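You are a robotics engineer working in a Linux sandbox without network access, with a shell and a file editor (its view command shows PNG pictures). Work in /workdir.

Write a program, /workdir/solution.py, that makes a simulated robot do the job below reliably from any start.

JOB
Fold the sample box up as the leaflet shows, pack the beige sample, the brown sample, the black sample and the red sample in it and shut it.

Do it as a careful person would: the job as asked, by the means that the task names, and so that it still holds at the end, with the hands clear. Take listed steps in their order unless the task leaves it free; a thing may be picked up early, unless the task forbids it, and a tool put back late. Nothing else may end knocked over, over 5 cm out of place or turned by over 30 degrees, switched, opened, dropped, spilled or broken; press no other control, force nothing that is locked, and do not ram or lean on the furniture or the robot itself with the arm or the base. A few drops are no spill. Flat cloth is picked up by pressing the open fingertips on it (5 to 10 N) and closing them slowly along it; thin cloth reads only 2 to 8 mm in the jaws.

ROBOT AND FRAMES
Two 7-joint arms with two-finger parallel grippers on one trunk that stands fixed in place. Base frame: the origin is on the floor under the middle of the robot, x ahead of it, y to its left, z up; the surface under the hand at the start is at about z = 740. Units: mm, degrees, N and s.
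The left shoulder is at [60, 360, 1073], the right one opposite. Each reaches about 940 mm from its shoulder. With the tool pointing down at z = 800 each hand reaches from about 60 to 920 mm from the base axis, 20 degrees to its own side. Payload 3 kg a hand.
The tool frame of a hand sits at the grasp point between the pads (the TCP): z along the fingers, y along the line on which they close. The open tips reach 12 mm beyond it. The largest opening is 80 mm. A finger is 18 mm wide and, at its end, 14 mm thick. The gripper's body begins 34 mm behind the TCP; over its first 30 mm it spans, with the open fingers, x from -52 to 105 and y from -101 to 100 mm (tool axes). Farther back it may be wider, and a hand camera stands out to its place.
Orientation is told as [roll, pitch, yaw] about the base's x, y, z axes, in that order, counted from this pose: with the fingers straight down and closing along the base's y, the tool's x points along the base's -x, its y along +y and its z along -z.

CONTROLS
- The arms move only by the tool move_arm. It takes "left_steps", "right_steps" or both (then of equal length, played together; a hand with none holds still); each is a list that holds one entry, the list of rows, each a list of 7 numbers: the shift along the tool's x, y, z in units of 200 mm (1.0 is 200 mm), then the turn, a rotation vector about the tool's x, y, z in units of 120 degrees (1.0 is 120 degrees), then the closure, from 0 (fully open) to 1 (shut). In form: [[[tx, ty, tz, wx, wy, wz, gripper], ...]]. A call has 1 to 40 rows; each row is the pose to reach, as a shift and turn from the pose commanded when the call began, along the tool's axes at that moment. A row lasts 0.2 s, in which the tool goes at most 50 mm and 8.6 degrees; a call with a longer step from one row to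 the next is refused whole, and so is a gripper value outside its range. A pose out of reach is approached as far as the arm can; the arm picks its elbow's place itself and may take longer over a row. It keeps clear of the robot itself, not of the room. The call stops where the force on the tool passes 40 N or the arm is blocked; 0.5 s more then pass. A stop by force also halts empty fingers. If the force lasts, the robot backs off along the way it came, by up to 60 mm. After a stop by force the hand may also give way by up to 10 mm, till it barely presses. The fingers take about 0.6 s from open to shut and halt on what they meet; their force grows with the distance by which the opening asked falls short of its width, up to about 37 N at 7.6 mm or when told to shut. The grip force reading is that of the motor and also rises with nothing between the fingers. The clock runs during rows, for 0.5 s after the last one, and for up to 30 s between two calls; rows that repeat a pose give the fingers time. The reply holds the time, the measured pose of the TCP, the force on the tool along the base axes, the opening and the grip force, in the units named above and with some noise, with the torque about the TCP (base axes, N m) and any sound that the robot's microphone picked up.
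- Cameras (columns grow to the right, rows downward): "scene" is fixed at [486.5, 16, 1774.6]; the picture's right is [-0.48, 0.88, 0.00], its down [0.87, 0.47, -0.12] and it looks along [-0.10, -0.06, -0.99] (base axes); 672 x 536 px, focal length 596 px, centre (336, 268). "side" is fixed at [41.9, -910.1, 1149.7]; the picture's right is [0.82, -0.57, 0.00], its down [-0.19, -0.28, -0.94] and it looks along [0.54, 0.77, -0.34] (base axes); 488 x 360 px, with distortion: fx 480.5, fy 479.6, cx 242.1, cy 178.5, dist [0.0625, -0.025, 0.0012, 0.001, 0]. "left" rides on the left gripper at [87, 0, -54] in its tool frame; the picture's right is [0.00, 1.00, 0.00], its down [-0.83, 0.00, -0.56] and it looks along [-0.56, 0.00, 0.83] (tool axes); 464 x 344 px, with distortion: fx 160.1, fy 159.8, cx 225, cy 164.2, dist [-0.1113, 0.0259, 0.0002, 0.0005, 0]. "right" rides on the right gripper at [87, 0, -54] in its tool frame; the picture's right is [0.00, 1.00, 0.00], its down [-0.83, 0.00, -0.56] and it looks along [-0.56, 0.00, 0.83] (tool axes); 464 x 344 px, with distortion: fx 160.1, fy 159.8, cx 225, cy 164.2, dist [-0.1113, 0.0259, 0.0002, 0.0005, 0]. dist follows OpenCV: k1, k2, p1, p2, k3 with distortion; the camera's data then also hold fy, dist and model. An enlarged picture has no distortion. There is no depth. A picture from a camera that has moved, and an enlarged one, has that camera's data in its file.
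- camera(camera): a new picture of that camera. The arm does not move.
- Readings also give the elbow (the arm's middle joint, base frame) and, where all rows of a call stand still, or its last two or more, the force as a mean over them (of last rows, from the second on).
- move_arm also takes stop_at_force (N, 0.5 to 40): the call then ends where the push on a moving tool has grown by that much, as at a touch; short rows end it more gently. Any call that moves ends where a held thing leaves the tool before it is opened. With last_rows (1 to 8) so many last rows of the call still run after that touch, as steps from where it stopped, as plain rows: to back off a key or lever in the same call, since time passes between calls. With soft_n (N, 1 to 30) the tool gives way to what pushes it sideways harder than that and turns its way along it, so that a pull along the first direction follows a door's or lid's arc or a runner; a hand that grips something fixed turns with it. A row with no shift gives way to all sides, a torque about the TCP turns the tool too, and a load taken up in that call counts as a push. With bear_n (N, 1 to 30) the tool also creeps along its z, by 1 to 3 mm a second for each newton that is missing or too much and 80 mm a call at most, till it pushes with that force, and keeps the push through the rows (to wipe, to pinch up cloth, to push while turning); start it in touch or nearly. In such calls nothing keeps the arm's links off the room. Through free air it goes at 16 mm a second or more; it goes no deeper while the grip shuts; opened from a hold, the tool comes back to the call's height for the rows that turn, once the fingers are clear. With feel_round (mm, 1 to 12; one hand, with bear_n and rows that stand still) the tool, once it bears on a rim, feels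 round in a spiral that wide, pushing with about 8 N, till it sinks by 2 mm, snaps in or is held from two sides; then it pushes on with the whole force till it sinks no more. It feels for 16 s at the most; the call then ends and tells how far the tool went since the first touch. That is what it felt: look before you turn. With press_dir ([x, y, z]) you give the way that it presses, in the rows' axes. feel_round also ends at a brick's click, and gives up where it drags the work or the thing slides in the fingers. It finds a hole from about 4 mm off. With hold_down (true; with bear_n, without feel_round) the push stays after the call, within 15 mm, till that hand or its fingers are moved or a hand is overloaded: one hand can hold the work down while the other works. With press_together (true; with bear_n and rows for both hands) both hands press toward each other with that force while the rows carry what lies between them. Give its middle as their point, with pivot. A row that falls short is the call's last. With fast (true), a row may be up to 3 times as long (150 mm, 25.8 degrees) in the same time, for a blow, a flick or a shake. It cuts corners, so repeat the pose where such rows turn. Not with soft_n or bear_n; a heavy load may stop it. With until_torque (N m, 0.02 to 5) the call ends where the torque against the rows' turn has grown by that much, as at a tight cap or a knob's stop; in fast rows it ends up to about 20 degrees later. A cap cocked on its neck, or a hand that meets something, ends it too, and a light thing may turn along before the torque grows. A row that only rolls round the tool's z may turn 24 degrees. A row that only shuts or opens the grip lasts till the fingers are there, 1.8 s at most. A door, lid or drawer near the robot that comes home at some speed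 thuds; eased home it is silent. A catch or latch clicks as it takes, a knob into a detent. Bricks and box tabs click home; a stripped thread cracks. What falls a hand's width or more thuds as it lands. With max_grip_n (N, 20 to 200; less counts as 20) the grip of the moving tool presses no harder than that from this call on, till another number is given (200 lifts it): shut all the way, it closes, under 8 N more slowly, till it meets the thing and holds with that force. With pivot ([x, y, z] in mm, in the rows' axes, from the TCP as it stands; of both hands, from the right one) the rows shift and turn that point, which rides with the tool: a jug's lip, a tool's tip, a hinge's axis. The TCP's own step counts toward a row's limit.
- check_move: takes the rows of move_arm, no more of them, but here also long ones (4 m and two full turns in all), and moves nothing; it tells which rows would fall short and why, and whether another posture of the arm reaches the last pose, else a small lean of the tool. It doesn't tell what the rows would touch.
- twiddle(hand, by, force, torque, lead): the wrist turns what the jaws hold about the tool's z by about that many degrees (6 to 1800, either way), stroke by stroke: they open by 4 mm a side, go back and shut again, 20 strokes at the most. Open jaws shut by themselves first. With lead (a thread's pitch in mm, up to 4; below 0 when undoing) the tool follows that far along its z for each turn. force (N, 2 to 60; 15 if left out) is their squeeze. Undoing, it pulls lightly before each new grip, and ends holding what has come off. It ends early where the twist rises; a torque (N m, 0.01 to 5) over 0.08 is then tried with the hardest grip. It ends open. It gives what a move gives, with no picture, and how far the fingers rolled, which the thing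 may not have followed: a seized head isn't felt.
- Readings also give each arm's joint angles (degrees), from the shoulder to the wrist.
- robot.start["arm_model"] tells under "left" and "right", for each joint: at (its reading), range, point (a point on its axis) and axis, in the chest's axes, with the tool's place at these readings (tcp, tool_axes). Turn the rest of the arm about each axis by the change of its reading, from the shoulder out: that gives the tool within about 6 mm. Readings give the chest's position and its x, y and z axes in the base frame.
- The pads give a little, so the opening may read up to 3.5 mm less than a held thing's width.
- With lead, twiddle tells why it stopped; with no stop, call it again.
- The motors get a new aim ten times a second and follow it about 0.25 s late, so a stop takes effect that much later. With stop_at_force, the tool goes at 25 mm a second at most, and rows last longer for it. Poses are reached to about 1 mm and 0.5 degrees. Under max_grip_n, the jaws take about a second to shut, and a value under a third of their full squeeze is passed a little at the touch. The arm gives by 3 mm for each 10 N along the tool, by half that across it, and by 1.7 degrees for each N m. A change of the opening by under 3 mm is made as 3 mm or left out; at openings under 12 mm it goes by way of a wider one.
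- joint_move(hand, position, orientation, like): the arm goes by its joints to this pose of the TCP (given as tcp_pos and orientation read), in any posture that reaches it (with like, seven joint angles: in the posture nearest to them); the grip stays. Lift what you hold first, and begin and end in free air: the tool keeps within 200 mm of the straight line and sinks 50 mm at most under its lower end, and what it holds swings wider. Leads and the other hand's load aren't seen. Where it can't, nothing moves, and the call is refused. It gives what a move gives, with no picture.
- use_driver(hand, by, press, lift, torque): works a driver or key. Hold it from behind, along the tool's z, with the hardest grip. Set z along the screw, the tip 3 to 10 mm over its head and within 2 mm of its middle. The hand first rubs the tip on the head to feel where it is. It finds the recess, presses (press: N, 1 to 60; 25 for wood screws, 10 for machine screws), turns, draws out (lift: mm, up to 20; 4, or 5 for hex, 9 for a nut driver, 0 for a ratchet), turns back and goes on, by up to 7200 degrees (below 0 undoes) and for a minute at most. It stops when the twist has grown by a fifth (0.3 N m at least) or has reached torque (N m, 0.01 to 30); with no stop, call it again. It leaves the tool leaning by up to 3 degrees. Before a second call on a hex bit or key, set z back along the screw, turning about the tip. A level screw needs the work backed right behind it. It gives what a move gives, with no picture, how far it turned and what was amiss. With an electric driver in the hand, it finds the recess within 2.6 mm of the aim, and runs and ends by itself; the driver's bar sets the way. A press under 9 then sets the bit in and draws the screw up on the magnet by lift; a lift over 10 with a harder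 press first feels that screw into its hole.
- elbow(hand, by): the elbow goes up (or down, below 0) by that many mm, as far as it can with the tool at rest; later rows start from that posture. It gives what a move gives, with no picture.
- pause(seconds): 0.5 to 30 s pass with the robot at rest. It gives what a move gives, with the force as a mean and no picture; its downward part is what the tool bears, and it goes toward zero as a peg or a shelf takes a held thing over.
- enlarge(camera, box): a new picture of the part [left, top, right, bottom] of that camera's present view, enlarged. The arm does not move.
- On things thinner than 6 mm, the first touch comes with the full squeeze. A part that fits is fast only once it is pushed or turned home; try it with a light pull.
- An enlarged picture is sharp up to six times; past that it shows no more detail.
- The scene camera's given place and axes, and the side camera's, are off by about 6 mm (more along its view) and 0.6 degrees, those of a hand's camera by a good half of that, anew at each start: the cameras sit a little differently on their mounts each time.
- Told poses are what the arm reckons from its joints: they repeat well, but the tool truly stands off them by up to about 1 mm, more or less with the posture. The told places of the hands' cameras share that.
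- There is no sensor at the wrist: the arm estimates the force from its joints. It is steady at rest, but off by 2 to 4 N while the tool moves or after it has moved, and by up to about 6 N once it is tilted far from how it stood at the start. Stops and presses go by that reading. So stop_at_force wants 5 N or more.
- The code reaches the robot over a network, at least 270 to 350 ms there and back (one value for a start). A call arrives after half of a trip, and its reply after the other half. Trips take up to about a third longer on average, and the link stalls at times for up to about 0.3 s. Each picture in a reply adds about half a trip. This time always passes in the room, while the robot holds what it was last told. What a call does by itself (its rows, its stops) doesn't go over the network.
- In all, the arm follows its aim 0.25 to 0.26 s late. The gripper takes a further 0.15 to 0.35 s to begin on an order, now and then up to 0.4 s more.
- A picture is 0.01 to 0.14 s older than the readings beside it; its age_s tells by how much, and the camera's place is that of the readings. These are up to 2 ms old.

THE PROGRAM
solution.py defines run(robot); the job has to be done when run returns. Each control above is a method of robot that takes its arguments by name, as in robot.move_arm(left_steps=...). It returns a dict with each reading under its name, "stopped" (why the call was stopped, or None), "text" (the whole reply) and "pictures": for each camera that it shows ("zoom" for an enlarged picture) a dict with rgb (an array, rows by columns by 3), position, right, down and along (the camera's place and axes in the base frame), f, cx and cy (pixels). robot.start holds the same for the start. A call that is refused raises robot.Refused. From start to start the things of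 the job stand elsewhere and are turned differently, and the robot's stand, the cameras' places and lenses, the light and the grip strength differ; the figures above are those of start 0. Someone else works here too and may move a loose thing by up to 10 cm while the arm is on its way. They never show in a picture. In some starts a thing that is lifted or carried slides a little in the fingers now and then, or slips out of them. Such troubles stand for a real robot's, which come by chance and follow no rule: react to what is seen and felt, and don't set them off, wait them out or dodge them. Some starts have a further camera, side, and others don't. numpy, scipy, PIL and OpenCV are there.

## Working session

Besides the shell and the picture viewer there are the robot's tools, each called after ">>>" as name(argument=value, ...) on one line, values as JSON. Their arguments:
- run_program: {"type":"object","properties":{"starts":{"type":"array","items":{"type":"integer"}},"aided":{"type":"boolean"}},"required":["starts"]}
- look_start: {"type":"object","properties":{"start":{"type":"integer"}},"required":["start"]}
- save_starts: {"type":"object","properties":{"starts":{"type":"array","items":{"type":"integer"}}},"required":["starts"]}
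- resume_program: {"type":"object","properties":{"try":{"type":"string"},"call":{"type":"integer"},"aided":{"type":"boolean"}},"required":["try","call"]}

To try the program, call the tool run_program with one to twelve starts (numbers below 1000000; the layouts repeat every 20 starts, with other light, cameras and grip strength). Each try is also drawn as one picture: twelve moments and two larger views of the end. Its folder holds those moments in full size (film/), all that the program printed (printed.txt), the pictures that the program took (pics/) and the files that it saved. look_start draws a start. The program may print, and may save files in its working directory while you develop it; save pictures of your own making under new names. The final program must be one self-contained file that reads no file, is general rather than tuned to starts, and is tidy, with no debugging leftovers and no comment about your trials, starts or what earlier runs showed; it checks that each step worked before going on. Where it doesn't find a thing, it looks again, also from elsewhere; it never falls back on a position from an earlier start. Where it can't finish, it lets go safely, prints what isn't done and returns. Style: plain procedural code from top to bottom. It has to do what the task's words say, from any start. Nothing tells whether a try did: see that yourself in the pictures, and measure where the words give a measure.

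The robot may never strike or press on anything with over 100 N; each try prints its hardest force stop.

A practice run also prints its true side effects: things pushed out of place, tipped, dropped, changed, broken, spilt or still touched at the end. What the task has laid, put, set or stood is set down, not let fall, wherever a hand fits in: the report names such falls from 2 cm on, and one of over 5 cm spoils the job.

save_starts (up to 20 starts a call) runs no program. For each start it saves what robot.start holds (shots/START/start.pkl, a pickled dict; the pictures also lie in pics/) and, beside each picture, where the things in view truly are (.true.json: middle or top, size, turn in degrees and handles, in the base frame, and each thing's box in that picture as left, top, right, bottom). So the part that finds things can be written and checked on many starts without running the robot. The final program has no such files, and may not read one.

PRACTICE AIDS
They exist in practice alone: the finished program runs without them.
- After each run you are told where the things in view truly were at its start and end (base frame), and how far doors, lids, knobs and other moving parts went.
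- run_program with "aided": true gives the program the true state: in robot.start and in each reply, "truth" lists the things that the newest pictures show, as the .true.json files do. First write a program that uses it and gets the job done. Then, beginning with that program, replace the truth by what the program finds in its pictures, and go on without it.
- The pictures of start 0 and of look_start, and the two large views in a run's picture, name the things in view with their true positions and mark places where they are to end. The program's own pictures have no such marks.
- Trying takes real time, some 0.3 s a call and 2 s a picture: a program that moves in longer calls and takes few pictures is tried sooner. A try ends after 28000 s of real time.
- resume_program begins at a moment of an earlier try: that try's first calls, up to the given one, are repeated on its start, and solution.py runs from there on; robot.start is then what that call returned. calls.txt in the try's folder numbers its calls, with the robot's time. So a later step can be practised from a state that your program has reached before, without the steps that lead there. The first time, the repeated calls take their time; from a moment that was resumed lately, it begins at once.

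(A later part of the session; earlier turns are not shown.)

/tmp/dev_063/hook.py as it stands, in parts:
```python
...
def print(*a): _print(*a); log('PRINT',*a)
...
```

>>> run_program(starts=[121,123,124,125,127,129,130,132,134,136,137,139])

```text
start 121: the program ran to its end; ended at 967 s after 449 calls; force stops 6, the hardest at 41 N; side effects: none; picture: runs/064_start121/film.png
truly, at the start (base frame, mm): sample box middle [358.0, -285.0, 741.0], turned -177.0 degrees; sample middle [443.0, -17.0, 749.0], turned -157.0 degrees; sample box inside top [359.0, -286.0, 743.0], turned -177.0 degrees; sample middle [361.0, 87.0, 749.0], turned -63.0 degrees; sample middle [345.0, 220.0, 749.0], turned 116.0 degrees; sample middle [609.0, 140.0, 749.0], turned 37.0 degrees; sample box left side middle [469.0, -280.0, 741.0], turned to 0.0 degrees (shut 90.0, open 0.0); sample box left back ear middle [473.0, -384.0, 741.0], turned to 0.0 degrees (shut 90.0, open 0.0); sample box back wall middle [363.0, -390.0, 741.0], turned to -0.0 degrees (shut 90.0, open 0.0); sample box left front ear middle [463.0, -172.0, 741.0], turned to -0.0 degrees (shut 90.0, open 0.0); sample box left lid wing middle [468.0, -488.0, 741.0], turned to 0.0 degrees (shut 90.0, open 0.0); sample box front wall middle [353.0, -180.0, 741.0], turned to -0.0 degrees (shut 90.0, open 0.0); sample box lid middle [368.0, -490.0, 741.0], turned to 0.0 degrees (shut 90.0, open 0.0); sample box wall top middle [352.0, -153.0, 741.0], turned to -0.0 degrees (shut 90.0, open 0.0); leaflet middle [734.0, -181.0, 873.0], turned -90.0 degrees; sample box right side middle [248.0, -290.0, 741.0], turned to 0.0 degrees (shut 90.0, open 0.0)
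truly, at the end (base frame, mm): sample box middle [396.0, -11.0, 741.0], turned -178.0 degrees; sample middle [342.0, -4.0, 752.0], turned -88.0 degrees; sample box inside top [396.0, -13.0, 743.0], turned -178.0 degrees; sample middle [395.0, -2.0, 752.0], turned -87.0 degrees; sample middle [449.0, -1.0, 752.0], turned 92.0 degrees; sample middle [397.0, -63.0, 752.0], turned 1.0 degrees; sample box wall top middle [393.0, 67.0, 789.0], turned to 82.0 degrees (shut 90.0, open 0.0); sample box left front ear middle [451.0, 69.0, 765.0], turned to 89.6 degrees (shut 90.0, open 0.0); sample box front wall middle [393.0, 71.0, 765.0], turned to 89.4 degrees (shut 90.0, open 0.0); sample box inner wall middle [393.0, 64.0, 766.0], turned to 97.1 degrees (shut 90.0, open 0.0); sample box lid flap middle [394.0, 59.0, 763.0], turned to 84.8 degrees (shut 90.0, open 0.0); sample box right front ear middle [336.0, 65.0, 765.0], turned to 89.6 degrees (shut 90.0, open 0.0); leaflet middle [734.0, -181.0, 873.0], turned -90.0 degrees; sample box left side middle [482.0, -8.0, 765.0], turned to 89.6 degrees (shut 90.0, open 0.0); sample box left lid wing middle [478.0, -13.0, 767.0], turned to 90.4 degrees (shut 90.0, open 0.0); sample box lid middle [396.0, -18.0, 785.0], turned to 94.9 degrees (shut 90.0, open 0.0)
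truly, parts that move: sample box left side turns from 90 (shut) to 0 (open) degrees: 0 at the start, 0 to 155.7 on the way, 89.6 at the end; sample box left back ear turns from 90 (shut) to 0 (open) degrees: 0 at the start, -62 to 159.8 on the way, 89.4 at the end; sample box back wall turns from 90 (shut) to 0 (open) degrees: -0 at the start, -0.1 to 90.6 on the way, 87.6 at the end; sample box left front ear turns from 90 (shut) to 0 (open) degrees: -0 at the start, -62.1 to 155.6 on the way, 89.6 at the end; sample box left lid wing turns from 90 (shut) to 0 (open) degrees: 0 at the start, 0 to 153.9 on the way, 90.4 at the end; sample box front wall turns from 90 (shut) to 0 (open) degrees: -0 at the start, -0 to 90.6 on the way, 89.4 at the end; sample box lid turns from 90 (shut) to 0 (open) degrees: 0 at the start, -0.6 to 94.9 on the way, 94.9 at the end; sample box wall top turns from 90 (shut) to 0 (open) degrees: -0 at the start, -0.6 to 98.1 on the way, 82 at the end
The box is folded, packed and shut.

start 123: the program ran to its end; ended at 875 s after 402 calls; force stops 0; side effects: none; picture: runs/064_start123/film.png
truly, at the start (base frame, mm): sample box middle [562.0, -94.0, 741.0], turned -155.0 degrees; sample middle [462.0, 308.0, 749.0], turned 89.0 degrees; sample box inside top [563.0, -96.0, 743.0], turned -155.0 degrees; sample middle [385.0, 152.0, 749.0], turned 142.0 degrees; sample middle [603.0, 279.0, 749.0], turned -78.0 degrees; sample middle [502.0, 170.0, 749.0], turned -165.0 degrees; leaflet middle [858.0, -122.0, 873.0], turned -77.0 degrees; sample box back wall middle [607.0, -190.0, 741.0], turned to -0.0 degrees (shut 90.0, open 0.0); sample box left back ear middle [706.0, -142.0, 741.0], turned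 to 0.0 degrees (shut 90.0, open 0.0); sample box left side middle [662.0, -47.0, 741.0], turned to 0.0 degrees (shut 90.0, open 0.0); sample box lid middle [650.0, -280.0, 741.0], turned to 0.0 degrees (shut 90.0, open 0.0); sample box left lid wing middle [742.0, -240.0, 741.0], turned to 0.0 degrees (shut 90.0, open 0.0); sample box right back ear middle [508.0, -236.0, 741.0], turned to 0.0 degrees (shut 90.0, open 0.0); sample box right side middle [463.0, -142.0, 741.0], turned to 0.0 degrees (shut 90.0, open 0.0); sample box front wall middle [517.0, 1.0, 741.0], turned to -0.0 degrees (shut 90.0, open 0.0); sample box left front ear middle [616.0, 50.0, 741.0], turned to -0.0 degrees (shut 90.0, open 0.0)
truly, at the end (base frame, mm): sample box middle [486.0, -10.0, 741.0], turned -179.0 degrees; sample middle [433.0, -1.0, 752.0], turned 92.0 degrees; sample box inside top [487.0, -12.0, 743.0], turned -179.0 degrees; sample middle [487.0, -1.0, 752.0], turned -89.0 degrees; sample middle [541.0, -1.0, 752.0], turned -88.0 degrees; sample middle [488.0, -61.0, 752.0], turned -179.0 degrees; sample box wall top middle [485.0, 69.0, 789.0], turned to 85.8 degrees (shut 90.0, open 0.0); sample box front wall middle [485.0, 72.0, 765.0], turned to 89.4 degrees (shut 90.0, open 0.0); sample box inner wall middle [485.0, 65.0, 766.0], turned to 93.3 degrees (shut 90.0, open 0.0); sample box lid flap middle [485.0, 60.0, 769.0], turned to 86.8 degrees (shut 90.0, open 0.0); sample box left front ear middle [542.0, 70.0, 765.0], turned to 89.6 degrees (shut 90.0, open 0.0); sample box right front ear middle [428.0, 68.0, 765.0], turned to 89.6 degrees (shut 90.0, open 0.0); sample box lid middle [487.0, -17.0, 788.0], turned to 92.8 degrees (shut 90.0, open 0.0);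 sample box back wall middle [488.0, -93.0, 765.0], turned to 87.3 degrees (shut 90.0, open 0.0); sample box left lid wing middle [568.0, -12.0, 770.0], turned to 91.0 degrees (shut 90.0, open 0.0); sample box left side middle [573.0, -8.0, 765.0], turned to 89.6 degrees (shut 90.0, open 0.0)
truly, parts that move: sample box back wall turns from 90 (shut) to 0 (open) degrees: -0 at the start, -0 to 90.6 on the way, 87.3 at the end; sample box left back ear turns from 90 (shut) to 0 (open) degrees: 0 at the start, -47.1 to 153.3 on the way, 89.4 at the end; sample box left side turns from 90 (shut) to 0 (open) degrees: 0 at the start, 0 to 151.5 on the way, 89.6 at the end; sample box lid turns from 90 (shut) to 0 (open) degrees: 0 at the start, -0.7 to 93.1 on the way, 92.8 at the end; sample box left lid wing turns from 90 (shut) to 0 (open) degrees: 0 at the start, 0 to 154.4 on the way, 91 at the end; sample box right back ear turns from 90 (shut) to 0 (open) degrees: 0 at the start, -48.9 to 157.6 on the way, 89.4 at the end; sample box right side turns from 90 (shut) to 0 (open) degrees: 0 at the start, 0 to 151.9 on the way, 89.8 at the end; sample box front wall turns from 90 (shut) to 0 (open) degrees: -0 at the start, -0 to 90.5 on the way, 89.4 at the end
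The box is folded, packed and shut.

start 124: the program ran to its end; ended at 910 s after 432 calls; force stops 3, the hardest at 42 N; side effects: none; picture: runs/064_start124/film.png
truly, at the start (base frame, mm): sample box middle [608.0, -133.0, 741.0], turned -169.0 degrees; sample middle [411.0, 203.0, 749.0], turned -64.0 degrees; sample box inside top [608.0, -135.0, 743.0], turned -169.0 degrees; sample middle [406.0, -32.0, 749.0], turned 37.0 degrees; sample middle [525.0, 257.0, 749.0], turned 22.0 degrees; sample middle [546.0, 141.0, 749.0], turned 45.0 degrees; sample box right side middle [500.0, -154.0, 741.0], turned to 0.0 degrees (shut 90.0, open 0.0); sample box right front ear middle [480.0, -48.0, 741.0], turned to -0.0 degrees (shut 90.0, open 0.0); sample box front wall middle [588.0, -30.0, 741.0], turned to -0.0 degrees (shut 90.0, open 0.0); sample box right back ear middle [519.0, -257.0, 741.0], turned to 0.0 degrees (shut 90.0, open 0.0); sample box back wall middle [627.0, -237.0, 741.0], turned to -0.0 degrees (shut 90.0, open 0.0); sample box wall top middle [583.0, -4.0, 741.0], turned to -0.0 degrees (shut 90.0, open 0.0); sample box inner wall middle [578.0, 22.0, 741.0], turned to 0.0 degrees (shut 90.0, open 0.0); sample box left side middle [716.0, -113.0, 741.0], turned to 0.0 degrees (shut 90.0, open 0.0); sample box left front ear middle [696.0, -7.0, 741.0], turned to -0.0 degrees (shut 90.0, open 0.0); sample box left back ear middle [735.0, -216.0, 741.0], turned to 0.0 degrees (shut 90.0, open 0.0)
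truly, at the end (base frame, mm): sample box middle [502.0, -12.0, 741.0], turned -178.0 degrees; sample middle [446.0, -4.0, 752.0], turned -89.0 degrees; sample box inside top [503.0, -14.0, 743.0], turned -178.0 degrees; sample middle [503.0, -4.0, 752.0], turned 92.0 degrees; sample middle [554.0, -2.0, 752.0], turned 92.0 degrees; sample middle [503.0, -63.0, 752.0], turned 2.0 degrees; sample box wall top middle [500.0, 67.0, 789.0], turned to 83.0 degrees (shut 90.0, open 0.0); sample box front wall middle [500.0, 70.0, 765.0], turned to 89.4 degrees (shut 90.0, open 0.0); sample box lid flap middle [501.0, 58.0, 772.0], turned to 87.7 degrees (shut 90.0, open 0.0); sample box inner wall middle [500.0, 63.0, 766.0], turned to 96.1 degrees (shut 90.0, open 0.0); sample box left front ear middle [558.0, 68.0, 765.0], turned to 89.6 degrees (shut 90.0, open 0.0); sample box right front ear middle [443.0, 65.0, 765.0], turned to 89.6 degrees (shut 90.0, open 0.0); sample box lid middle [503.0, -19.0, 790.0], turned to 91.8 degrees (shut 90.0, open 0.0); sample box back wall middle [505.0, -95.0, 765.0], turned to 87.2 degrees (shut 90.0, open 0.0); sample box right back ear middle [444.0, -92.0, 765.0], turned to 89.4 degrees (shut 90.0, open 0.0); sample box left lid wing middle [584.0, -13.0, 772.0], turned to 92.0 degrees (shut 90.0, open 0.0)
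truly, parts that move: sample box right side turns from 90 (shut) to 0 (open) degrees: 0 at the start, 0 to 153.8 on the way, 89.7 at the end; sample box right front ear turns from 90 (shut) to 0 (open) degrees: -0 at the start, -55.9 to 156.8 on the way, 89.6 at the end; sample box front wall turns from 90 (shut) to 0 (open) degrees: -0 at the start, -0 to 90.6 on the way, 89.4 at the end; sample box right back ear turns from 90 (shut) to 0 (open) degrees: 0 at the start, -55.9 to 157.3 on the way, 89.4 at the end; sample box back wall turns from 90 (shut) to 0 (open) degrees: -0 at the start, -0 to 90.6 on the way, 87.2 at the end; sample box wall top turns from 90 (shut) to 0 (open) degrees: -0 at the start, -0.5 to 98.2 on the way, 83 at the end; sample box inner wall turns from 90 (shut) to 0 (open) degrees: 0 at the start, 0 to 109.1 on the way, 96.1 at the end; sample box left side turns from 90 (shut) to 0 (open) degrees: 0 at the start, 0 to 149.4 on the way, 89.5 at the end
The box is folded, packed and shut.

start 125: the program ran to its end; ended at 1014 s after 453 calls; force stops 2, the hardest at 40 N; side effects: none; picture: runs/064_start125/film.png
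truly, at the start (base frame, mm): sample box middle [388.0, -197.0, 741.0], turned 174.0 degrees; sample middle [542.0, 206.0, 749.0], turned 38.0 degrees; sample box inside top [388.0, -199.0, 743.0], turned 174.0 degrees; sample middle [336.0, 262.0, 749.0], turned 175.0 degrees; sample middle [448.0, 137.0, 749.0], turned 74.0 degrees; sample middle [356.0, 118.0, 749.0], turned -160.0 degrees; sample box left side middle [498.0, -209.0, 741.0], turned to 0.0 degrees (shut 90.0, open 0.0); leaflet middle [706.0, -84.0, 873.0], turned -83.0 degrees; sample box left back ear middle [486.0, -313.0, 741.0], turned to 0.0 degrees (shut 90.0, open 0.0); sample box left front ear middle [509.0, -102.0, 741.0], turned to -0.0 degrees (shut 90.0, open 0.0); sample box back wall middle [377.0, -302.0, 741.0], turned to -0.0 degrees (shut 90.0, open 0.0); sample box left lid wing middle [465.0, -415.0, 741.0], turned to 0.0 degrees (shut 90.0, open 0.0); sample box inner wall middle [405.0, -40.0, 741.0], turned to 0.0 degrees (shut 90.0, open 0.0); sample box front wall middle [400.0, -93.0, 741.0], turned to -0.0 degrees (shut 90.0, open 0.0); sample box wall top middle [403.0, -66.0, 741.0], turned to -0.0 degrees (shut 90.0, open 0.0); sample box lid middle [366.0, -401.0, 741.0], turned to 0.0 degrees (shut 90.0, open 0.0)
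truly, at the end (base frame, mm): sample box middle [371.0, -5.0, 741.0], turned 178.0 degrees; sample middle [318.0, 5.0, 752.0], turned 88.0 degrees; sample box inside top [371.0, -7.0, 743.0], turned 178.0 degrees; sample middle [370.0, 2.0, 752.0], turned -92.0 degrees; sample middle [424.0, 0.0, 752.0], turned 90.0 degrees; sample middle [370.0, -56.0, 752.0], turned 179.0 degrees; sample box wall top middle [374.0, 73.0, 789.0], turned to 81.3 degrees (shut 90.0, open 0.0); sample box left front ear middle [431.0, 71.0, 765.0], turned to 89.6 degrees (shut 90.0, open 0.0); sample box front wall middle [374.0, 77.0, 765.0], turned to 89.5 degrees (shut 90.0, open 0.0); sample box inner wall middle [374.0, 70.0, 766.0], turned to 97.8 degrees (shut 90.0, open 0.0); sample box lid flap middle [374.0, 65.0, 766.0], turned to 85.8 degrees (shut 90.0, open 0.0); sample box right front ear middle [317.0, 76.0, 765.0], turned to 89.6 degrees (shut 90.0, open 0.0); sample box left side middle [457.0, -9.0, 765.0], turned to 89.8 degrees (shut 90.0, open 0.0); sample box left lid wing middle [453.0, -13.0, 769.0], turned to 90.5 degrees (shut 90.0, open 0.0); sample box lid middle [371.0, -12.0, 787.0], turned to 93.9 degrees (shut 90.0, open 0.0); sample box left back ear middle [428.0, -86.0, 765.0], turned to 89.4 degrees (shut 90.0, open 0.0)
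truly, parts that move: sample box left side turns from 90 (shut) to 0 (open) degrees: 0 at the start, 0 to 153.7 on the way, 89.8 at the end; sample box left back ear turns from 90 (shut) to 0 (open) degrees: 0 at the start, -55.4 to 158.1 on the way, 89.4 at the end; sample box left front ear turns from 90 (shut) to 0 (open) degrees: -0 at the start, -55.3 to 157.7 on the way, 89.6 at the end; sample box back wall turns from 90 (shut) to 0 (open) degrees: -0 at the start, -0 to 90.6 on the way, 87.4 at the end; sample box left lid wing turns from 90 (shut) to 0 (open) degrees: 0 at the start, 0 to 153.2 on the way, 90.5 at the end; sample box inner wall turns from 90 (shut) to 0 (open) degrees: 0 at the start, 0 to 110.7 on the way, 97.8 at the end; sample box front wall turns from 90 (shut) to 0 (open) degrees: -0 at the start, -0 to 91 on the way, 89.5 at the end; sample box wall top turns from 90 (shut) to 0 (open) degrees: -0 at the start, -0.5 to 97.5 on the way, 81.3 at the end
fold the near wing: the left hand does not reach
The box is folded, packed and shut.

start 127: the program ran to its end; ended at 1030 s after 469 calls; force stops 8, the hardest at 42 N; side effects: none; picture: runs/064_start127/film.png
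truly, at the start (base frame, mm): sample box middle [410.0, -145.0, 741.0], turned 168.0 degrees; sample middle [483.0, 100.0, 749.0], turned -15.0 degrees; sample box inside top [410.0, -147.0, 743.0], turned 168.0 degrees; sample middle [392.0, 235.0, 749.0], turned -33.0 degrees; sample middle [588.0, 62.0, 749.0], turned -95.0 degrees; sample middle [612.0, 272.0, 749.0], turned -58.0 degrees; sample box left side middle [518.0, -168.0, 741.0], turned to 0.0 degrees (shut 90.0, open 0.0); sample box left front ear middle [541.0, -63.0, 741.0], turned to -0.0 degrees (shut 90.0, open 0.0); sample box left back ear middle [495.0, -271.0, 741.0], turned to 0.0 degrees (shut 90.0, open 0.0); leaflet middle [780.0, -41.0, 873.0], turned -92.0 degrees; sample box front wall middle [433.0, -42.0, 741.0], turned to -0.0 degrees (shut 90.0, open 0.0); sample box back wall middle [388.0, -248.0, 741.0], turned to -0.0 degrees (shut 90.0, open 0.0); sample box wall top middle [439.0, -16.0, 741.0], turned to -0.0 degrees (shut 90.0, open 0.0); sample box inner wall middle [444.0, 10.0, 741.0], turned to 0.0 degrees (shut 90.0, open 0.0); sample box left lid wing middle [463.0, -370.0, 741.0], turned to 0.0 degrees (shut 90.0, open 0.0); sample box right side middle [303.0, -121.0, 741.0], turned to 0.0 degrees (shut 90.0, open 0.0)
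truly, at the end (base frame, mm): sample box middle [439.0, -15.0, 741.0], turned 178.0 degrees; sample middle [386.0, -6.0, 752.0], turned 87.0 degrees; sample box inside top [439.0, -17.0, 743.0], turned 178.0 degrees; sample middle [439.0, -8.0, 752.0], turned 88.0 degrees; sample middle [493.0, -9.0, 752.0], turned -91.0 degrees; sample middle [438.0, -67.0, 752.0], turned -179.0 degrees; sample box wall top middle [441.0, 64.0, 789.0], turned to 82.5 degrees (shut 90.0, open 0.0); sample box front wall middle [441.0, 67.0, 765.0], turned to 89.4 degrees (shut 90.0, open 0.0); sample box left front ear middle [498.0, 62.0, 765.0], turned to 89.6 degrees (shut 90.0, open 0.0); sample box inner wall middle [441.0, 60.0, 766.0], turned to 96.6 degrees (shut 90.0, open 0.0); sample box lid flap middle [440.0, 55.0, 764.0], turned to 85.1 degrees (shut 90.0, open 0.0); sample box right front ear middle [383.0, 65.0, 765.0], turned to 89.6 degrees (shut 90.0, open 0.0); sample box lid middle [438.0, -22.0, 786.0], turned to 94.6 degrees (shut 90.0, open 0.0); sample box back wall middle [436.0, -98.0, 765.0], turned to 87.4 degrees (shut 90.0, open 0.0); sample box left back ear middle [497.0, -95.0, 765.0], turned to 89.4 degrees (shut 90.0, open 0.0); sample box left side middle [525.0, -17.0, 765.0], turned to 89.6 degrees (shut 90.0, open 0.0)
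truly, parts that move: sample box left side turns from 90 (shut) to 0 (open) degrees: 0 at the start, 0 to 155.1 on the way, 89.6 at the end; sample box left front ear turns from 90 (shut) to 0 (open) degrees: -0 at the start, -59.9 to 157.1 on the way, 89.6 at the end; sample box left back ear turns from 90 (shut) to 0 (open) degrees: 0 at the start, -59.9 to 160.2 on the way, 89.4 at the end; sample box front wall turns from 90 (shut) to 0 (open) degrees: -0 at the start, -0 to 90.6 on the way, 89.4 at the end; sample box back wall turns from 90 (shut) to 0 (open) degrees: -0 at the start, -0 to 90.6 on the way, 87.4 at the end; sample box wall top turns from 90 (shut) to 0 (open) degrees: -0 at the start, -0.4 to 98 on the way, 82.5 at the end; sample box inner wall turns from 90 (shut) to 0 (open) degrees: 0 at the start, 0 to 111.7 on the way, 96.6 at the end; sample box left lid wing turns from 90 (shut) to 0 (open) degrees: 0 at the start, 0 to 156.4 on the way, 92.1 at the end
lock the front wall: the tabs were not heard to click
The box is folded, packed and shut.

start 129: the program ran to its end; ended at 920 s after 432 calls; force stops 2, the hardest at 40 N; side effects: none; picture: runs/064_start129/film.png
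truly, at the start (base frame, mm): sample box middle [447.0, -175.0, 741.0], turned 151.0 degrees; sample middle [339.0, 335.0, 749.0], turned 143.0 degrees; sample box inside top [446.0, -176.0, 743.0], turned 151.0 degrees; sample middle [494.0, 144.0, 749.0], turned 112.0 degrees; sample middle [498.0, 252.0, 749.0], turned -22.0 degrees; sample middle [353.0, 159.0, 749.0], turned 95.0 degrees; sample box left side middle [543.0, -228.0, 741.0], turned to 0.0 degrees (shut 90.0, open 0.0); sample box front wall middle [498.0, -82.0, 741.0], turned to -0.0 degrees (shut 90.0, open 0.0); sample box left front ear middle [595.0, -134.0, 741.0], turned to -0.0 degrees (shut 90.0, open 0.0); sample box wall top middle [511.0, -59.0, 741.0], turned to -0.0 degrees (shut 90.0, open 0.0); sample box inner wall middle [523.0, -36.0, 741.0], turned to 0.0 degrees (shut 90.0, open 0.0); sample box left back ear middle [492.0, -319.0, 741.0], turned to 0.0 degrees (shut 90.0, open 0.0); sample box back wall middle [396.0, -267.0, 741.0], turned to -0.0 degrees (shut 90.0, open 0.0); sample box right side middle [350.0, -121.0, 741.0], turned to 0.0 degrees (shut 90.0, open 0.0); sample box right front ear middle [402.0, -27.0, 741.0], turned to -0.0 degrees (shut 90.0, open 0.0); sample box right back ear middle [300.0, -213.0, 741.0], turned to 0.0 degrees (shut 90.0, open 0.0)
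truly, at the end (base frame, mm): sample box middle [433.0, -13.0, 741.0], turned 178.0 degrees; sample middle [383.0, -1.0, 752.0], turned -92.0 degrees; sample box inside top [433.0, -15.0, 743.0], turned 178.0 degrees; sample middle [433.0, -3.0, 752.0], turned 89.0 degrees; sample middle [487.0, -5.0, 752.0], turned 88.0 degrees; sample middle [433.0, -62.0, 752.0], turned -1.0 degrees; sample box wall top middle [435.0, 65.0, 789.0], turned to 87.6 degrees (shut 90.0, open 0.0); sample box front wall middle [436.0, 69.0, 765.0], turned to 89.4 degrees (shut 90.0, open 0.0); sample box left front ear middle [493.0, 63.0, 765.0], turned to 89.6 degrees (shut 90.0, open 0.0); sample box inner wall middle [435.0, 61.0, 766.0], turned to 91.5 degrees (shut 90.0, open 0.0); sample box lid flap middle [435.0, 57.0, 769.0], turned to 86.8 degrees (shut 90.0, open 0.0); sample box right front ear middle [378.0, 67.0, 765.0], turned to 89.6 degrees (shut 90.0, open 0.0); sample box lid middle [433.0, -20.0, 788.0], turned to 92.8 degrees (shut 90.0, open 0.0); sample box back wall middle [430.0, -96.0, 765.0], turned to 87.3 degrees (shut 90.0, open 0.0); sample box left back ear middle [490.0, -94.0, 765.0], turned to 89.4 degrees (shut 90.0, open 0.0); sample box left side middle [519.0, -16.0, 765.0], turned to 89.8 degrees (shut 90.0, open 0.0)
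truly, parts that move: sample box left side turns from 90 (shut) to 0 (open) degrees: 0 at the start, 0 to 153.3 on the way, 89.8 at the end; sample box front wall turns from 90 (shut) to 0 (open) degrees: -0 at the start, -0 to 90.5 on the way, 89.4 at the end; sample box left front ear turns from 90 (shut) to 0 (open) degrees: -0 at the start, -53.4 to 157 on the way, 89.6 at the end; sample box wall top turns from 90 (shut) to 0 (open) degrees: -0 at the start, -0.5 to 98.1 on the way, 87.6 at the end; sample box inner wall turns from 90 (shut) to 0 (open) degrees: 0 at the start, 0 to 109 on the way, 91.5 at the end; sample box left back ear turns from 90 (shut) to 0 (open) degrees: 0 at the start, -53.8 to 158.3 on the way, 89.4 at the end; sample box back wall turns from 90 (shut) to 0 (open) degrees: -0 at the start, -0 to 90.6 on the way, 87.3 at the end; sample box right side turns from 90 (shut) to 0 (open) degrees: 0 at the start, 0 to 155.3 on the way, 89.9 at the end
The box is folded, packed and shut.

start 130: the program ran to its end; ended at 1007 s after 457 calls; force stops 2, the hardest at 40 N; side effects: none; picture: runs/064_start130/film.png
truly, at the start (base frame, mm): sample box middle [433.0, -218.0, 741.0], turned 162.0 degrees; sample middle [584.0, 112.0, 749.0], turned -11.0 degrees; sample box inside top [432.0, -220.0, 743.0], turned 162.0 degrees; sample middle [447.0, 320.0, 749.0], turned -104.0 degrees; sample middle [462.0, 149.0, 749.0], turned -7.0 degrees; sample middle [339.0, 40.0, 749.0], turned -68.0 degrees; sample box left side middle [538.0, -252.0, 741.0], turned to 0.0 degrees (shut 90.0, open 0.0); sample box left front ear middle [570.0, -149.0, 741.0], turned to -0.0 degrees (shut 90.0, open 0.0);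 sample box left back ear middle [505.0, -351.0, 741.0], turned to 0.0 degrees (shut 90.0, open 0.0); sample box front wall middle [465.0, -118.0, 741.0], turned to -0.0 degrees (shut 90.0, open 0.0); leaflet middle [815.0, -184.0, 873.0], turned -82.0 degrees; sample box wall top middle [473.0, -92.0, 741.0], turned to -0.0 degrees (shut 90.0, open 0.0); sample box back wall middle [400.0, -318.0, 741.0], turned to -0.0 degrees (shut 90.0, open 0.0); sample box inner wall middle [481.0, -67.0, 741.0], turned to 0.0 degrees (shut 90.0, open 0.0); sample box left lid wing middle [464.0, -447.0, 741.0], turned to 0.0 degrees (shut 90.0, open 0.0); sample box right side middle [328.0, -184.0, 741.0], turned to 0.0 degrees (shut 90.0, open 0.0)
truly, at the end (base frame, mm): sample box middle [450.0, -19.0, 741.0], turned 178.0 degrees; sample middle [399.0, -7.0, 752.0], turned 87.0 degrees; sample box inside top [450.0, -20.0, 743.0], turned 178.0 degrees; sample middle [452.0, -10.0, 752.0], turned -92.0 degrees; sample middle [506.0, -13.0, 752.0], turned 88.0 degrees; sample middle [448.0, -70.0, 752.0], turned 177.0 degrees; sample box wall top middle [453.0, 60.0, 789.0], turned to 86.7 degrees (shut 90.0, open 0.0); sample box front wall middle [453.0, 63.0, 765.0], turned to 89.4 degrees (shut 90.0, open 0.0); sample box inner wall middle [453.0, 56.0, 766.0], turned to 92.4 degrees (shut 90.0, open 0.0); sample box left front ear middle [511.0, 57.0, 765.0], turned to 89.6 degrees (shut 90.0, open 0.0); sample box lid flap middle [453.0, 51.0, 768.0], turned to 86.6 degrees (shut 90.0, open 0.0); sample box right front ear middle [396.0, 62.0, 765.0], turned to 89.6 degrees (shut 90.0, open 0.0); sample box back wall middle [447.0, -101.0, 765.0], turned to 87.3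 degrees (shut 90.0, open 0.0); sample box left back ear middle [507.0, -99.0, 765.0], turned to 89.4 degrees (shut 90.0, open 0.0); sample box lid middle [450.0, -26.0, 788.0], turned to 93.1 degrees (shut 90.0, open 0.0); sample box right back ear middle [387.0, -95.0, 765.0], turned to 89.4 degrees (shut 90.0, open 0.0)
truly, parts that move: sample box left side turns from 90 (shut) to 0 (open) degrees: 0 at the start, 0 to 151.5 on the way, 89.6 at the end; sample box left front ear turns from 90 (shut) to 0 (open) degrees: -0 at the start, -47.3 to 156.8 on the way, 89.6 at the end; sample box left back ear turns from 90 (shut) to 0 (open) degrees: 0 at the start, -47.3 to 156.2 on the way, 89.4 at the end; sample box front wall turns from 90 (shut) to 0 (open) degrees: -0 at the start, -0 to 91.5 on the way, 89.4 at the end; sample box wall top turns from 90 (shut) to 0 (open) degrees: -0 at the start, -0.4 to 97.9 on the way, 86.7 at the end; sample box back wall turns from 90 (shut) to 0 (open) degrees: -0 at the start, -0 to 90.6 on the way, 87.3 at the end; sample box inner wall turns from 90 (shut) to 0 (open) degrees: 0 at the start, 0 to 109.4 on the way, 92.4 at the end; sample box left lid wing turns from 90 (shut) to 0 (open) degrees: 0 at the start, 0 to 153.2 on the way, 90.3 at the end
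lock the front wall: stopped in row 5 (left hand): the force on the tool passed its limit at 40 N (the readings are from after the stop); the commanded pose is now the measured one
fold the near wing: stopped in row 5 (left hand): the force on the tool passed its limit at 40 N (the readings are from after the stop); the commanded pose is now the measured one
The box is folded, packed and shut.

start 132: the program ran to its end; ended at 922 s after 434 calls; force stops 1, the hardest at 41 N; side effects: none; picture: runs/064_start132/film.png
truly, at the start (base frame, mm): sample box middle [432.0, -136.0, 741.0], turned -142.0 degrees; sample middle [347.0, 308.0, 749.0], turned 61.0 degrees; sample box inside top [434.0, -137.0, 743.0], turned -142.0 degrees; sample middle [435.0, 181.0, 749.0], turned -97.0 degrees; sample middle [547.0, 171.0, 749.0], turned -8.0 degrees; sample middle [347.0, 150.0, 749.0], turned 15.0 degrees; sample box left side middle [519.0, -67.0, 741.0], turned to 0.0 degrees (shut 90.0, open 0.0); sample box left back ear middle [584.0, -149.0, 741.0], turned to 0.0 degrees (shut 90.0, open 0.0); sample box back wall middle [498.0, -218.0, 741.0], turned to -0.0 degrees (shut 90.0, open 0.0); sample box left front ear middle [452.0, 17.0, 741.0], turned to -0.0 degrees (shut 90.0, open 0.0); sample box front wall middle [367.0, -54.0, 741.0], turned to -0.0 degrees (shut 90.0, open 0.0); sample box left lid wing middle [640.0, -237.0, 741.0], turned to 0.0 degrees (shut 90.0, open 0.0); sample box lid middle [560.0, -297.0, 741.0], turned to 0.0 degrees (shut 90.0, open 0.0); sample box right side middle [346.0, -205.0, 741.0], turned to 0.0 degrees (shut 90.0, open 0.0); sample box right back ear middle [412.0, -286.0, 741.0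], turned to 0.0 degrees (shut 90.0, open 0.0); sample box wall top middle [350.0, -33.0, 741.0], turned to -0.0 degrees (shut 90.0, open 0.0)
truly, at the end (base frame, mm): sample box middle [497.0, -10.0, 741.0], turned -179.0 degrees; sample middle [444.0, -3.0, 752.0], turned 91.0 degrees; sample box inside top [497.0, -12.0, 743.0], turned -179.0 degrees; sample middle [497.0, -2.0, 752.0], turned -90.0 degrees; sample middle [551.0, -2.0, 752.0], turned 90.0 degrees; sample middle [498.0, -62.0, 752.0], turned 1.0 degrees; sample box wall top middle [496.0, 68.0, 789.0], turned to 82.2 degrees (shut 90.0, open 0.0); sample box front wall middle [496.0, 72.0, 765.0], turned to 89.4 degrees (shut 90.0, open 0.0); sample box lid flap middle [497.0, 60.0, 773.0], turned to 87.8 degrees (shut 90.0, open 0.0); sample box inner wall middle [496.0, 65.0, 766.0], turned to 96.9 degrees (shut 90.0, open 0.0); sample box left front ear middle [554.0, 69.0, 765.0], turned to 89.6 degrees (shut 90.0, open 0.0); sample box right front ear middle [439.0, 68.0, 765.0], turned to 89.6 degrees (shut 90.0, open 0.0); sample box lid middle [497.0, -17.0, 790.0], turned to 91.6 degrees (shut 90.0, open 0.0); sample box back wall middle [498.0, -93.0, 765.0], turned to 87.2 degrees (shut 90.0, open 0.0); sample box left lid wing middle [579.0, -13.0, 772.0], turned to 90.9 degrees (shut 90.0, open 0.0); sample box right lid wing middle [415.0, -15.0, 772.0], turned to 90.8 degrees (shut 90.0, open 0.0)
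truly, parts that move: sample box left side turns from 90 (shut) to 0 (open) degrees: 0 at the start, 0 to 147.4 on the way, 89.4 at the end; sample box left back ear turns from 90 (shut) to 0 (open) degrees: 0 at the start, -31.1 to 156.5 on the way, 89.4 at the end; sample box back wall turns from 90 (shut) to 0 (open) degrees: -0 at the start, -0 to 90.6 on the way, 87.2 at the end; sample box left front ear turns from 90 (shut) to 0 (open) degrees: -0 at the start, -31.1 to 154.2 on the way, 89.6 at the end; sample box front wall turns from 90 (shut) to 0 (open) degrees: -0 at the start, -0 to 90.7 on the way, 89.4 at the end; sample box left lid wing turns from 90 (shut) to 0 (open) degrees: 0 at the start, 0 to 154.3 on the way, 90.9 at the end; sample box lid turns from 90 (shut) to 0 (open) degrees: 0 at the start, -0.7 to 92 on the way, 91.6 at the end; sample box right side turns from 90 (shut) to 0 (open) degrees: 0 at the start, 0 to 152.1 on the way, 89.4 at the end
The box is folded, packed and shut.

start 134: the program ran to its end; ended at 901 s after 413 calls; force stops 0; side effects: none; picture: runs/064_start134/film.png
truly, at the start (base frame, mm): sample box middle [477.0, -167.0, 741.0], turned -172.0 degrees; sample middle [431.0, 154.0, 749.0], turned 164.0 degrees; sample box inside top [478.0, -169.0, 743.0], turned -172.0 degrees; sample middle [498.0, 349.0, 749.0], turned 42.0 degrees; sample middle [571.0, 117.0, 749.0], turned 178.0 degrees; sample middle [577.0, 233.0, 749.0], turned 134.0 degrees; sample box left side middle [586.0, -152.0, 741.0], turned to 0.0 degrees (shut 90.0, open 0.0); sample box left back ear middle [600.0, -256.0, 741.0], turned to 0.0 degrees (shut 90.0, open 0.0); leaflet middle [814.0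, -52.0, 873.0], turned -97.0 degrees; sample box left front ear middle [572.0, -46.0, 741.0], turned to -0.0 degrees (shut 90.0, open 0.0); sample box back wall middle [491.0, -271.0, 741.0], turned to -0.0 degrees (shut 90.0, open 0.0); sample box left lid wing middle [604.0, -360.0, 741.0], turned to 0.0 degrees (shut 90.0, open 0.0); sample box front wall middle [463.0, -63.0, 741.0], turned to -0.0 degrees (shut 90.0, open 0.0); sample box lid middle [505.0, -370.0, 741.0], turned to 0.0 degrees (shut 90.0, open 0.0); sample box wall top middle [460.0, -36.0, 741.0], turned to -0.0 degrees (shut 90.0, open 0.0); sample box inner wall middle [456.0, -10.0, 741.0], turned to 0.0 degrees (shut 90.0, open 0.0)
truly, at the end (base frame, mm): sample box middle [455.0, -15.0, 741.0], turned -180.0 degrees; sample middle [402.0, -6.0, 752.0], turned -89.0 degrees; sample box inside top [455.0, -17.0, 743.0], turned -180.0 degrees; sample middle [455.0, -7.0, 752.0], turned 90.0 degrees; sample middle [508.0, -8.0, 752.0], turned -90.0 degrees; sample middle [456.0, -67.0, 752.0], turned -178.0 degrees; sample box wall top middle [455.0, 64.0, 789.0], turned to 86.1 degrees (shut 90.0, open 0.0); sample box front wall middle [455.0, 67.0, 765.0], turned to 89.4 degrees (shut 90.0, open 0.0); sample box left front ear middle [512.0, 64.0, 765.0], turned to 89.6 degrees (shut 90.0, open 0.0); sample box inner wall middle [455.0, 60.0, 766.0], turned to 93.0 degrees (shut 90.0, open 0.0); sample box lid flap middle [455.0, 55.0, 768.0], turned to 86.6 degrees (shut 90.0, open 0.0); sample box right front ear middle [397.0, 64.0, 765.0], turned to 89.6 degrees (shut 90.0, open 0.0); sample box lid middle [455.0, -22.0, 788.0], turned to 93.0 degrees (shut 90.0, open 0.0); sample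 box back wall middle [455.0, -98.0, 765.0], turned to 87.3 degrees (shut 90.0, open 0.0); sample box left back ear middle [515.0, -93.0, 765.0], turned to 89.4 degrees (shut 90.0, open 0.0); sample box right back ear middle [395.0, -93.0, 765.0], turned to 89.4 degrees (shut 90.0, open 0.0)
truly, parts that move: sample box left side turns from 90 (shut) to 0 (open) degrees: 0 at the start, 0 to 150.1 on the way, 89.5 at the end; sample box left back ear turns from 90 (shut) to 0 (open) degrees: 0 at the start, -42 to 156.3 on the way, 89.4 at the end; sample box left front ear turns from 90 (shut) to 0 (open) degrees: -0 at the start, -42.1 to 156.3 on the way, 89.6 at the end; sample box back wall turns from 90 (shut) to 0 (open) degrees: -0 at the start, -0 to 90.7 on the way, 87.3 at the end; sample box left lid wing turns from 90 (shut) to 0 (open) degrees: 0 at the start, 0 to 153.8 on the way, 90.6 at the end; sample box front wall turns from 90 (shut) to 0 (open) degrees: -0 at the start, -0 to 91 on the way, 89.4 at the end; sample box lid turns from 90 (shut) to 0 (open) degrees: 0 at the start, -0.8 to 93.4 on the way, 93 at the end; sample box wall top turns from 90 (shut) to 0 (open) degrees: -0 at the start, -0.5 to 98.1 on the way, 86.1 at the end
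The box is folded, packed and shut.

start 136: the program ran to its end; ended at 951 s after 451 calls; force stops 4, the hardest at 40 N; side effects: none; picture: runs/064_start136/film.png
truly, at the start (base frame, mm): sample box middle [447.0, -182.0, 741.0], turned 156.0 degrees; sample middle [580.0, 124.0, 749.0], turned -61.0 degrees; sample box inside top [446.0, -184.0, 743.0], turned 156.0 degrees; sample middle [417.0, 94.0, 749.0], turned 166.0 degrees; sample middle [496.0, 151.0, 749.0], turned 87.0 degrees; sample middle [647.0, -9.0, 749.0], turned -55.0 degrees; sample box left side middle [548.0, -227.0, 741.0], turned to 0.0 degrees (shut 90.0, open 0.0); sample box left back ear middle [505.0, -323.0, 741.0], turned to 0.0 degrees (shut 90.0, open 0.0); leaflet middle [829.0, -237.0, 873.0], turned -92.0 degrees; sample box left front ear middle [591.0, -129.0, 741.0], turned to -0.0 degrees (shut 90.0, open 0.0); sample box left lid wing middle [454.0, -413.0, 741.0], turned to 0.0 degrees (shut 90.0, open 0.0); sample box back wall middle [404.0, -278.0, 741.0], turned to -0.0 degrees (shut 90.0, open 0.0); sample box front wall middle [490.0, -86.0, 741.0], turned to -0.0 degrees (shut 90.0, open 0.0); sample box wall top middle [501.0, -61.0, 741.0], turned to -0.0 degrees (shut 90.0, open 0.0); sample box lid middle [364.0, -370.0, 741.0], turned to 0.0 degrees (shut 90.0, open 0.0); sample box inner wall middle [512.0, -37.0, 741.0], turned to 0.0 degrees (shut 90.0, open 0.0)
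truly, at the end (base frame, mm): sample box middle [492.0, -9.0, 741.0], turned 178.0 degrees; sample middle [441.0, 1.0, 752.0], turned -92.0 degrees; sample box inside top [492.0, -10.0, 743.0], turned 178.0 degrees; sample middle [491.0, -1.0, 752.0], turned -92.0 degrees; sample middle [546.0, -2.0, 752.0], turned 89.0 degrees; sample middle [492.0, -59.0, 752.0], turned 178.0 degrees; sample box wall top middle [495.0, 70.0, 789.0], turned to 83.4 degrees (shut 90.0, open 0.0); sample box front wall middle [495.0, 73.0, 765.0], turned to 89.4 degrees (shut 90.0, open 0.0); sample box inner wall middle [495.0, 66.0, 766.0], turned to 95.7 degrees (shut 90.0, open 0.0); sample box right front ear middle [437.0, 71.0, 765.0], turned to 89.6 degrees (shut 90.0, open 0.0); sample box lid flap middle [495.0, 62.0, 766.0], turned to 85.7 degrees (shut 90.0, open 0.0); sample box left front ear middle [552.0, 68.0, 765.0], turned to 89.6 degrees (shut 90.0, open 0.0); sample box lid middle [492.0, -16.0, 787.0], turned to 94.0 degrees (shut 90.0, open 0.0); sample box back wall middle [490.0, -91.0, 765.0], turned to 87.4 degrees (shut 90.0, open 0.0); sample box right side middle [406.0, -6.0, 765.0], turned to 89.6 degrees (shut 90.0, open 0.0); sample box right lid wing middle [411.0, -11.0, 768.0], turned to 90.6 degrees (shut 90.0, open 0.0)
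truly, parts that move: sample box left side turns from 90 (shut) to 0 (open) degrees: 0 at the start, 0 to 150.6 on the way, 89.6 at the end; sample box left back ear turns from 90 (shut) to 0 (open) degrees: 0 at the start, -43.8 to 155.9 on the way, 89.4 at the end; sample box left front ear turns from 90 (shut) to 0 (open) degrees: -0 at the start, -43.9 to 156.5 on the way, 89.6 at the end; sample box left lid wing turns from 90 (shut) to 0 (open) degrees: 0 at the start, 0 to 155 on the way, 91.1 at the end; sample box back wall turns from 90 (shut) to 0 (open) degrees: -0 at the start, -0 to 90.6 on the way, 87.4 at the end; sample box front wall turns from 90 (shut) to 0 (open) degrees: -0 at the start, -0 to 90.6 on the way, 89.4 at the end; sample box wall top turns from 90 (shut) to 0 (open) degrees: -0 at the start, -0.4 to 98.1 on the way, 83.4 at the end; sample box lid turns from 90 (shut) to 0 (open) degrees: 0 at the start, -0.7 to 94.4 on the way, 94 at the end
move the brown sample aside: the sample slipped out of the fingers
The box is folded, packed and shut.

start 137: the program ran to its end; ended at 893 s after 428 calls; force stops 7, the hardest at 51 N; side effects: none; picture: runs/064_start137/film.png
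truly, at the start (base frame, mm): sample box middle [467.0, -171.0, 741.0], turned 159.0 degrees; sample middle [358.0, 53.0, 749.0], turned -139.0 degrees; sample box inside top [467.0, -173.0, 743.0], turned 159.0 degrees; sample middle [510.0, 329.0, 749.0], turned 1.0 degrees; sample middle [441.0, 157.0, 749.0], turned -22.0 degrees; sample middle [583.0, 243.0, 749.0], turned 85.0 degrees; sample box left side middle [570.0, -212.0, 741.0], turned to 0.0 degrees (shut 90.0, open 0.0); sample box left front ear middle [609.0, -111.0, 741.0], turned to -0.0 degrees (shut 90.0, open 0.0); sample box left back ear middle [532.0, -309.0, 741.0], turned to 0.0 degrees (shut 90.0, open 0.0); leaflet middle [849.0, -88.0, 873.0], turned -82.0 degrees; sample box front wall middle [506.0, -73.0, 741.0], turned to -0.0 degrees (shut 90.0, open 0.0); sample box wall top middle [516.0, -48.0, 741.0], turned to -0.0 degrees (shut 90.0, open 0.0); sample box inner wall middle [525.0, -24.0, 741.0], turned to 0.0 degrees (shut 90.0, open 0.0); sample box back wall middle [429.0, -269.0, 741.0], turned to -0.0 degrees (shut 90.0, open 0.0); sample box left lid wing middle [485.0, -402.0, 741.0], turned to 0.0 degrees (shut 90.0, open 0.0); sample box right side middle [365.0, -131.0, 741.0], turned to 0.0 degrees (shut 90.0, open 0.0)
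truly, at the end (base frame, mm): sample box middle [503.0, -17.0, 741.0], turned 178.0 degrees; sample middle [452.0, -6.0, 752.0], turned -91.0 degrees; sample box inside top [503.0, -19.0, 743.0], turned 178.0 degrees; sample middle [503.0, -9.0, 752.0], turned 87.0 degrees; sample middle [557.0, -11.0, 752.0], turned 86.0 degrees; sample middle [501.0, -70.0, 752.0], turned -2.0 degrees; sample box wall top middle [506.0, 61.0, 789.0], turned to 83.0 degrees (shut 90.0, open 0.0); sample box front wall middle [506.0, 65.0, 765.0], turned to 89.4 degrees (shut 90.0, open 0.0); sample box lid flap middle [506.0, 53.0, 772.0], turned to 87.6 degrees (shut 90.0, open 0.0); sample box inner wall middle [506.0, 57.0, 766.0], turned to 96.0 degrees (shut 90.0, open 0.0); sample box right front ear middle [448.0, 63.0, 765.0], turned to 89.6 degrees (shut 90.0, open 0.0); sample box left front ear middle [563.0, 59.0, 765.0], turned to 89.6 degrees (shut 90.0, open 0.0); sample box back wall middle [499.0, -100.0, 765.0], turned to 87.2 degrees (shut 90.0, open 0.0); sample box lid middle [502.0, -24.0, 790.0], turned to 91.8 degrees (shut 90.0, open 0.0); sample box left back ear middle [560.0, -98.0, 765.0], turned to 89.4 degrees (shut 90.0, open 0.0); sample box right back ear middle [439.0, -93.0, 765.0], turned to 89.4 degrees (shut 90.0, open 0.0)
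truly, parts that move: sample box left side turns from 90 (shut) to 0 (open) degrees: 0 at the start, 0 to 149.9 on the way, 89.5 at the end; sample box left front ear turns from 90 (shut) to 0 (open) degrees: -0 at the start, -41.2 to 156.2 on the way, 89.6 at the end; sample box left back ear turns from 90 (shut) to 0 (open) degrees: 0 at the start, -41.2 to 157.5 on the way, 89.4 at the end; sample box front wall turns from 90 (shut) to 0 (open) degrees: -0 at the start, -0 to 94.1 on the way, 89.4 at the end; sample box wall top turns from 90 (shut) to 0 (open) degrees: -0 at the start, -0.4 to 97.4 on the way, 83 at the end; sample box inner wall turns from 90 (shut) to 0 (open) degrees: 0 at the start, 0 to 108.8 on the way, 96 at the end; sample box back wall turns from 90 (shut) to 0 (open) degrees: -0 at the start, -0.1 to 90.6 on the way, 87.2 at the end; sample box left lid wing turns from 90 (shut) to 0 (open) degrees: 0 at the start, 0 to 155.3 on the way, 91.5 at the end
The box is folded, packed and shut.

start 139: the program ran to its end; ended at 894 s after 425 calls; force stops 1, the hardest at 40 N; side effects: none; picture: runs/064_start139/film.png
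truly, at the start (base frame, mm): sample box middle [660.0, -255.0, 741.0], turned 173.0 degrees; sample middle [799.0, 25.0, 749.0], turned 10.0 degrees; sample box inside top [660.0, -257.0, 743.0], turned 173.0 degrees; sample middle [615.0, 87.0, 749.0], turned -107.0 degrees; sample middle [644.0, 246.0, 749.0], turned -47.0 degrees; sample middle [765.0, 253.0, 749.0], turned -84.0 degrees; sample box right side middle [551.0, -242.0, 741.0], turned to 0.0 degrees (shut 90.0, open 0.0); sample box right back ear middle [539.0, -346.0, 741.0], turned to 0.0 degrees (shut 90.0, open 0.0); sample box back wall middle [648.0, -359.0, 741.0], turned to -0.0 degrees (shut 90.0, open 0.0); sample box right front ear middle [563.0, -135.0, 741.0], turned to -0.0 degrees (shut 90.0, open 0.0); sample box right lid wing middle [536.0, -450.0, 741.0], turned to 0.0 degrees (shut 90.0, open 0.0); sample box front wall middle [672.0, -150.0, 741.0], turned to -0.0 degrees (shut 90.0, open 0.0); sample box lid middle [636.0, -459.0, 741.0], turned to 0.0 degrees (shut 90.0, open 0.0); sample box wall top middle [675.0, -124.0, 741.0], turned to -0.0 degrees (shut 90.0, open 0.0); sample box left side middle [769.0, -268.0, 741.0], turned to 0.0 degrees (shut 90.0, open 0.0); sample box left back ear middle [757.0, -372.0, 741.0], turned to 0.0 degrees (shut 90.0, open 0.0)
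truly, at the end (base frame, mm): sample box middle [649.0, -10.0, 741.0], turned 179.0 degrees; sample middle [596.0, 0.0, 752.0], turned 90.0 degrees; sample box inside top [649.0, -12.0, 743.0], turned 179.0 degrees; sample middle [649.0, -1.0, 752.0], turned -93.0 degrees; sample middle [702.0, -2.0, 752.0], turned -91.0 degrees; sample middle [647.0, -63.0, 752.0], turned 178.0 degrees; sample box wall top middle [650.0, 68.0, 789.0], turned to 83.4 degrees (shut 90.0, open 0.0); sample box right front ear middle [592.0, 69.0, 765.0], turned to 89.6 degrees (shut 90.0, open 0.0); sample box front wall middle [650.0, 71.0, 765.0], turned to 89.4 degrees (shut 90.0, open 0.0); sample box lid flap middle [650.0, 60.0, 773.0], turned to 87.9 degrees (shut 90.0, open 0.0); sample box inner wall middle [650.0, 64.0, 766.0], turned to 95.7 degrees (shut 90.0, open 0.0); sample box left front ear middle [707.0, 67.0, 765.0], turned to 89.6 degrees (shut 90.0, open 0.0); sample box right lid wing middle [567.0, -13.0, 772.0], turned to 90.9 degrees (shut 90.0, open 0.0); sample box right side middle [562.0, -9.0, 765.0], turned to 89.4 degrees (shut 90.0, open 0.0); sample box lid middle [648.0, -18.0, 790.0], turned to 91.5 degrees (shut 90.0, open 0.0); sample box right back ear middle [587.0, -88.0, 765.0], turned to 89.4 degrees (shut 90.0, open 0.0)
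truly, parts that move: sample box right side turns from 90 (shut) to 0 (open) degrees: 0 at the start, 0 to 150 on the way, 89.4 at the end; sample box right back ear turns from 90 (shut) to 0 (open) degrees: 0 at the start, -41.6 to 154.2 on the way, 89.4 at the end; sample box back wall turns from 90 (shut) to 0 (open) degrees: -0 at the start, -0 to 90.6 on the way, 87.2 at the end; sample box right front ear turns from 90 (shut) to 0 (open) degrees: -0 at the start, -41.6 to 157.5 on the way, 89.6 at the end; sample box right lid wing turns from 90 (shut) to 0 (open) degrees: 0 at the start, 0 to 154.3 on the way, 90.9 at the end; sample box front wall turns from 90 (shut) to 0 (open) degrees: -0 at the start, -0 to 90.7 on the way, 89.4 at the end; sample box lid turns from 90 (shut) to 0 (open) degrees: 0 at the start, -0.7 to 92.1 on the way, 91.5 at the end; sample box wall top turns from 90 (shut) to 0 (open) degrees: -0 at the start, -0.5 to 98.3 on the way, 83.4 at the end
The box is folded, packed and shut.
```

```bash
cd /workdir && cp solution.py backup/solution_064.py && rm -rf /tmp/dev_064 && cp -r dev /tmp/dev_064 && ls runs/064_start121 runs/064_start121/film && python3 -c "
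from PIL import Image
im=Image.open('runs/064_start121/film.png'); print(im.size)"
```

```text
runs/064_start121:
calls.txt
film
film.png
pics
printed.txt
solution.py

runs/064_start121/film:
00_0s.png
01_41s.png
02_80s.png
03_104s.png
04_151s.png
05_215s.png
06_309s.png
07_430s.png
08_596s.png
09_698s.png
10_828s.png
11_967s.png
(1280, 1000)
```

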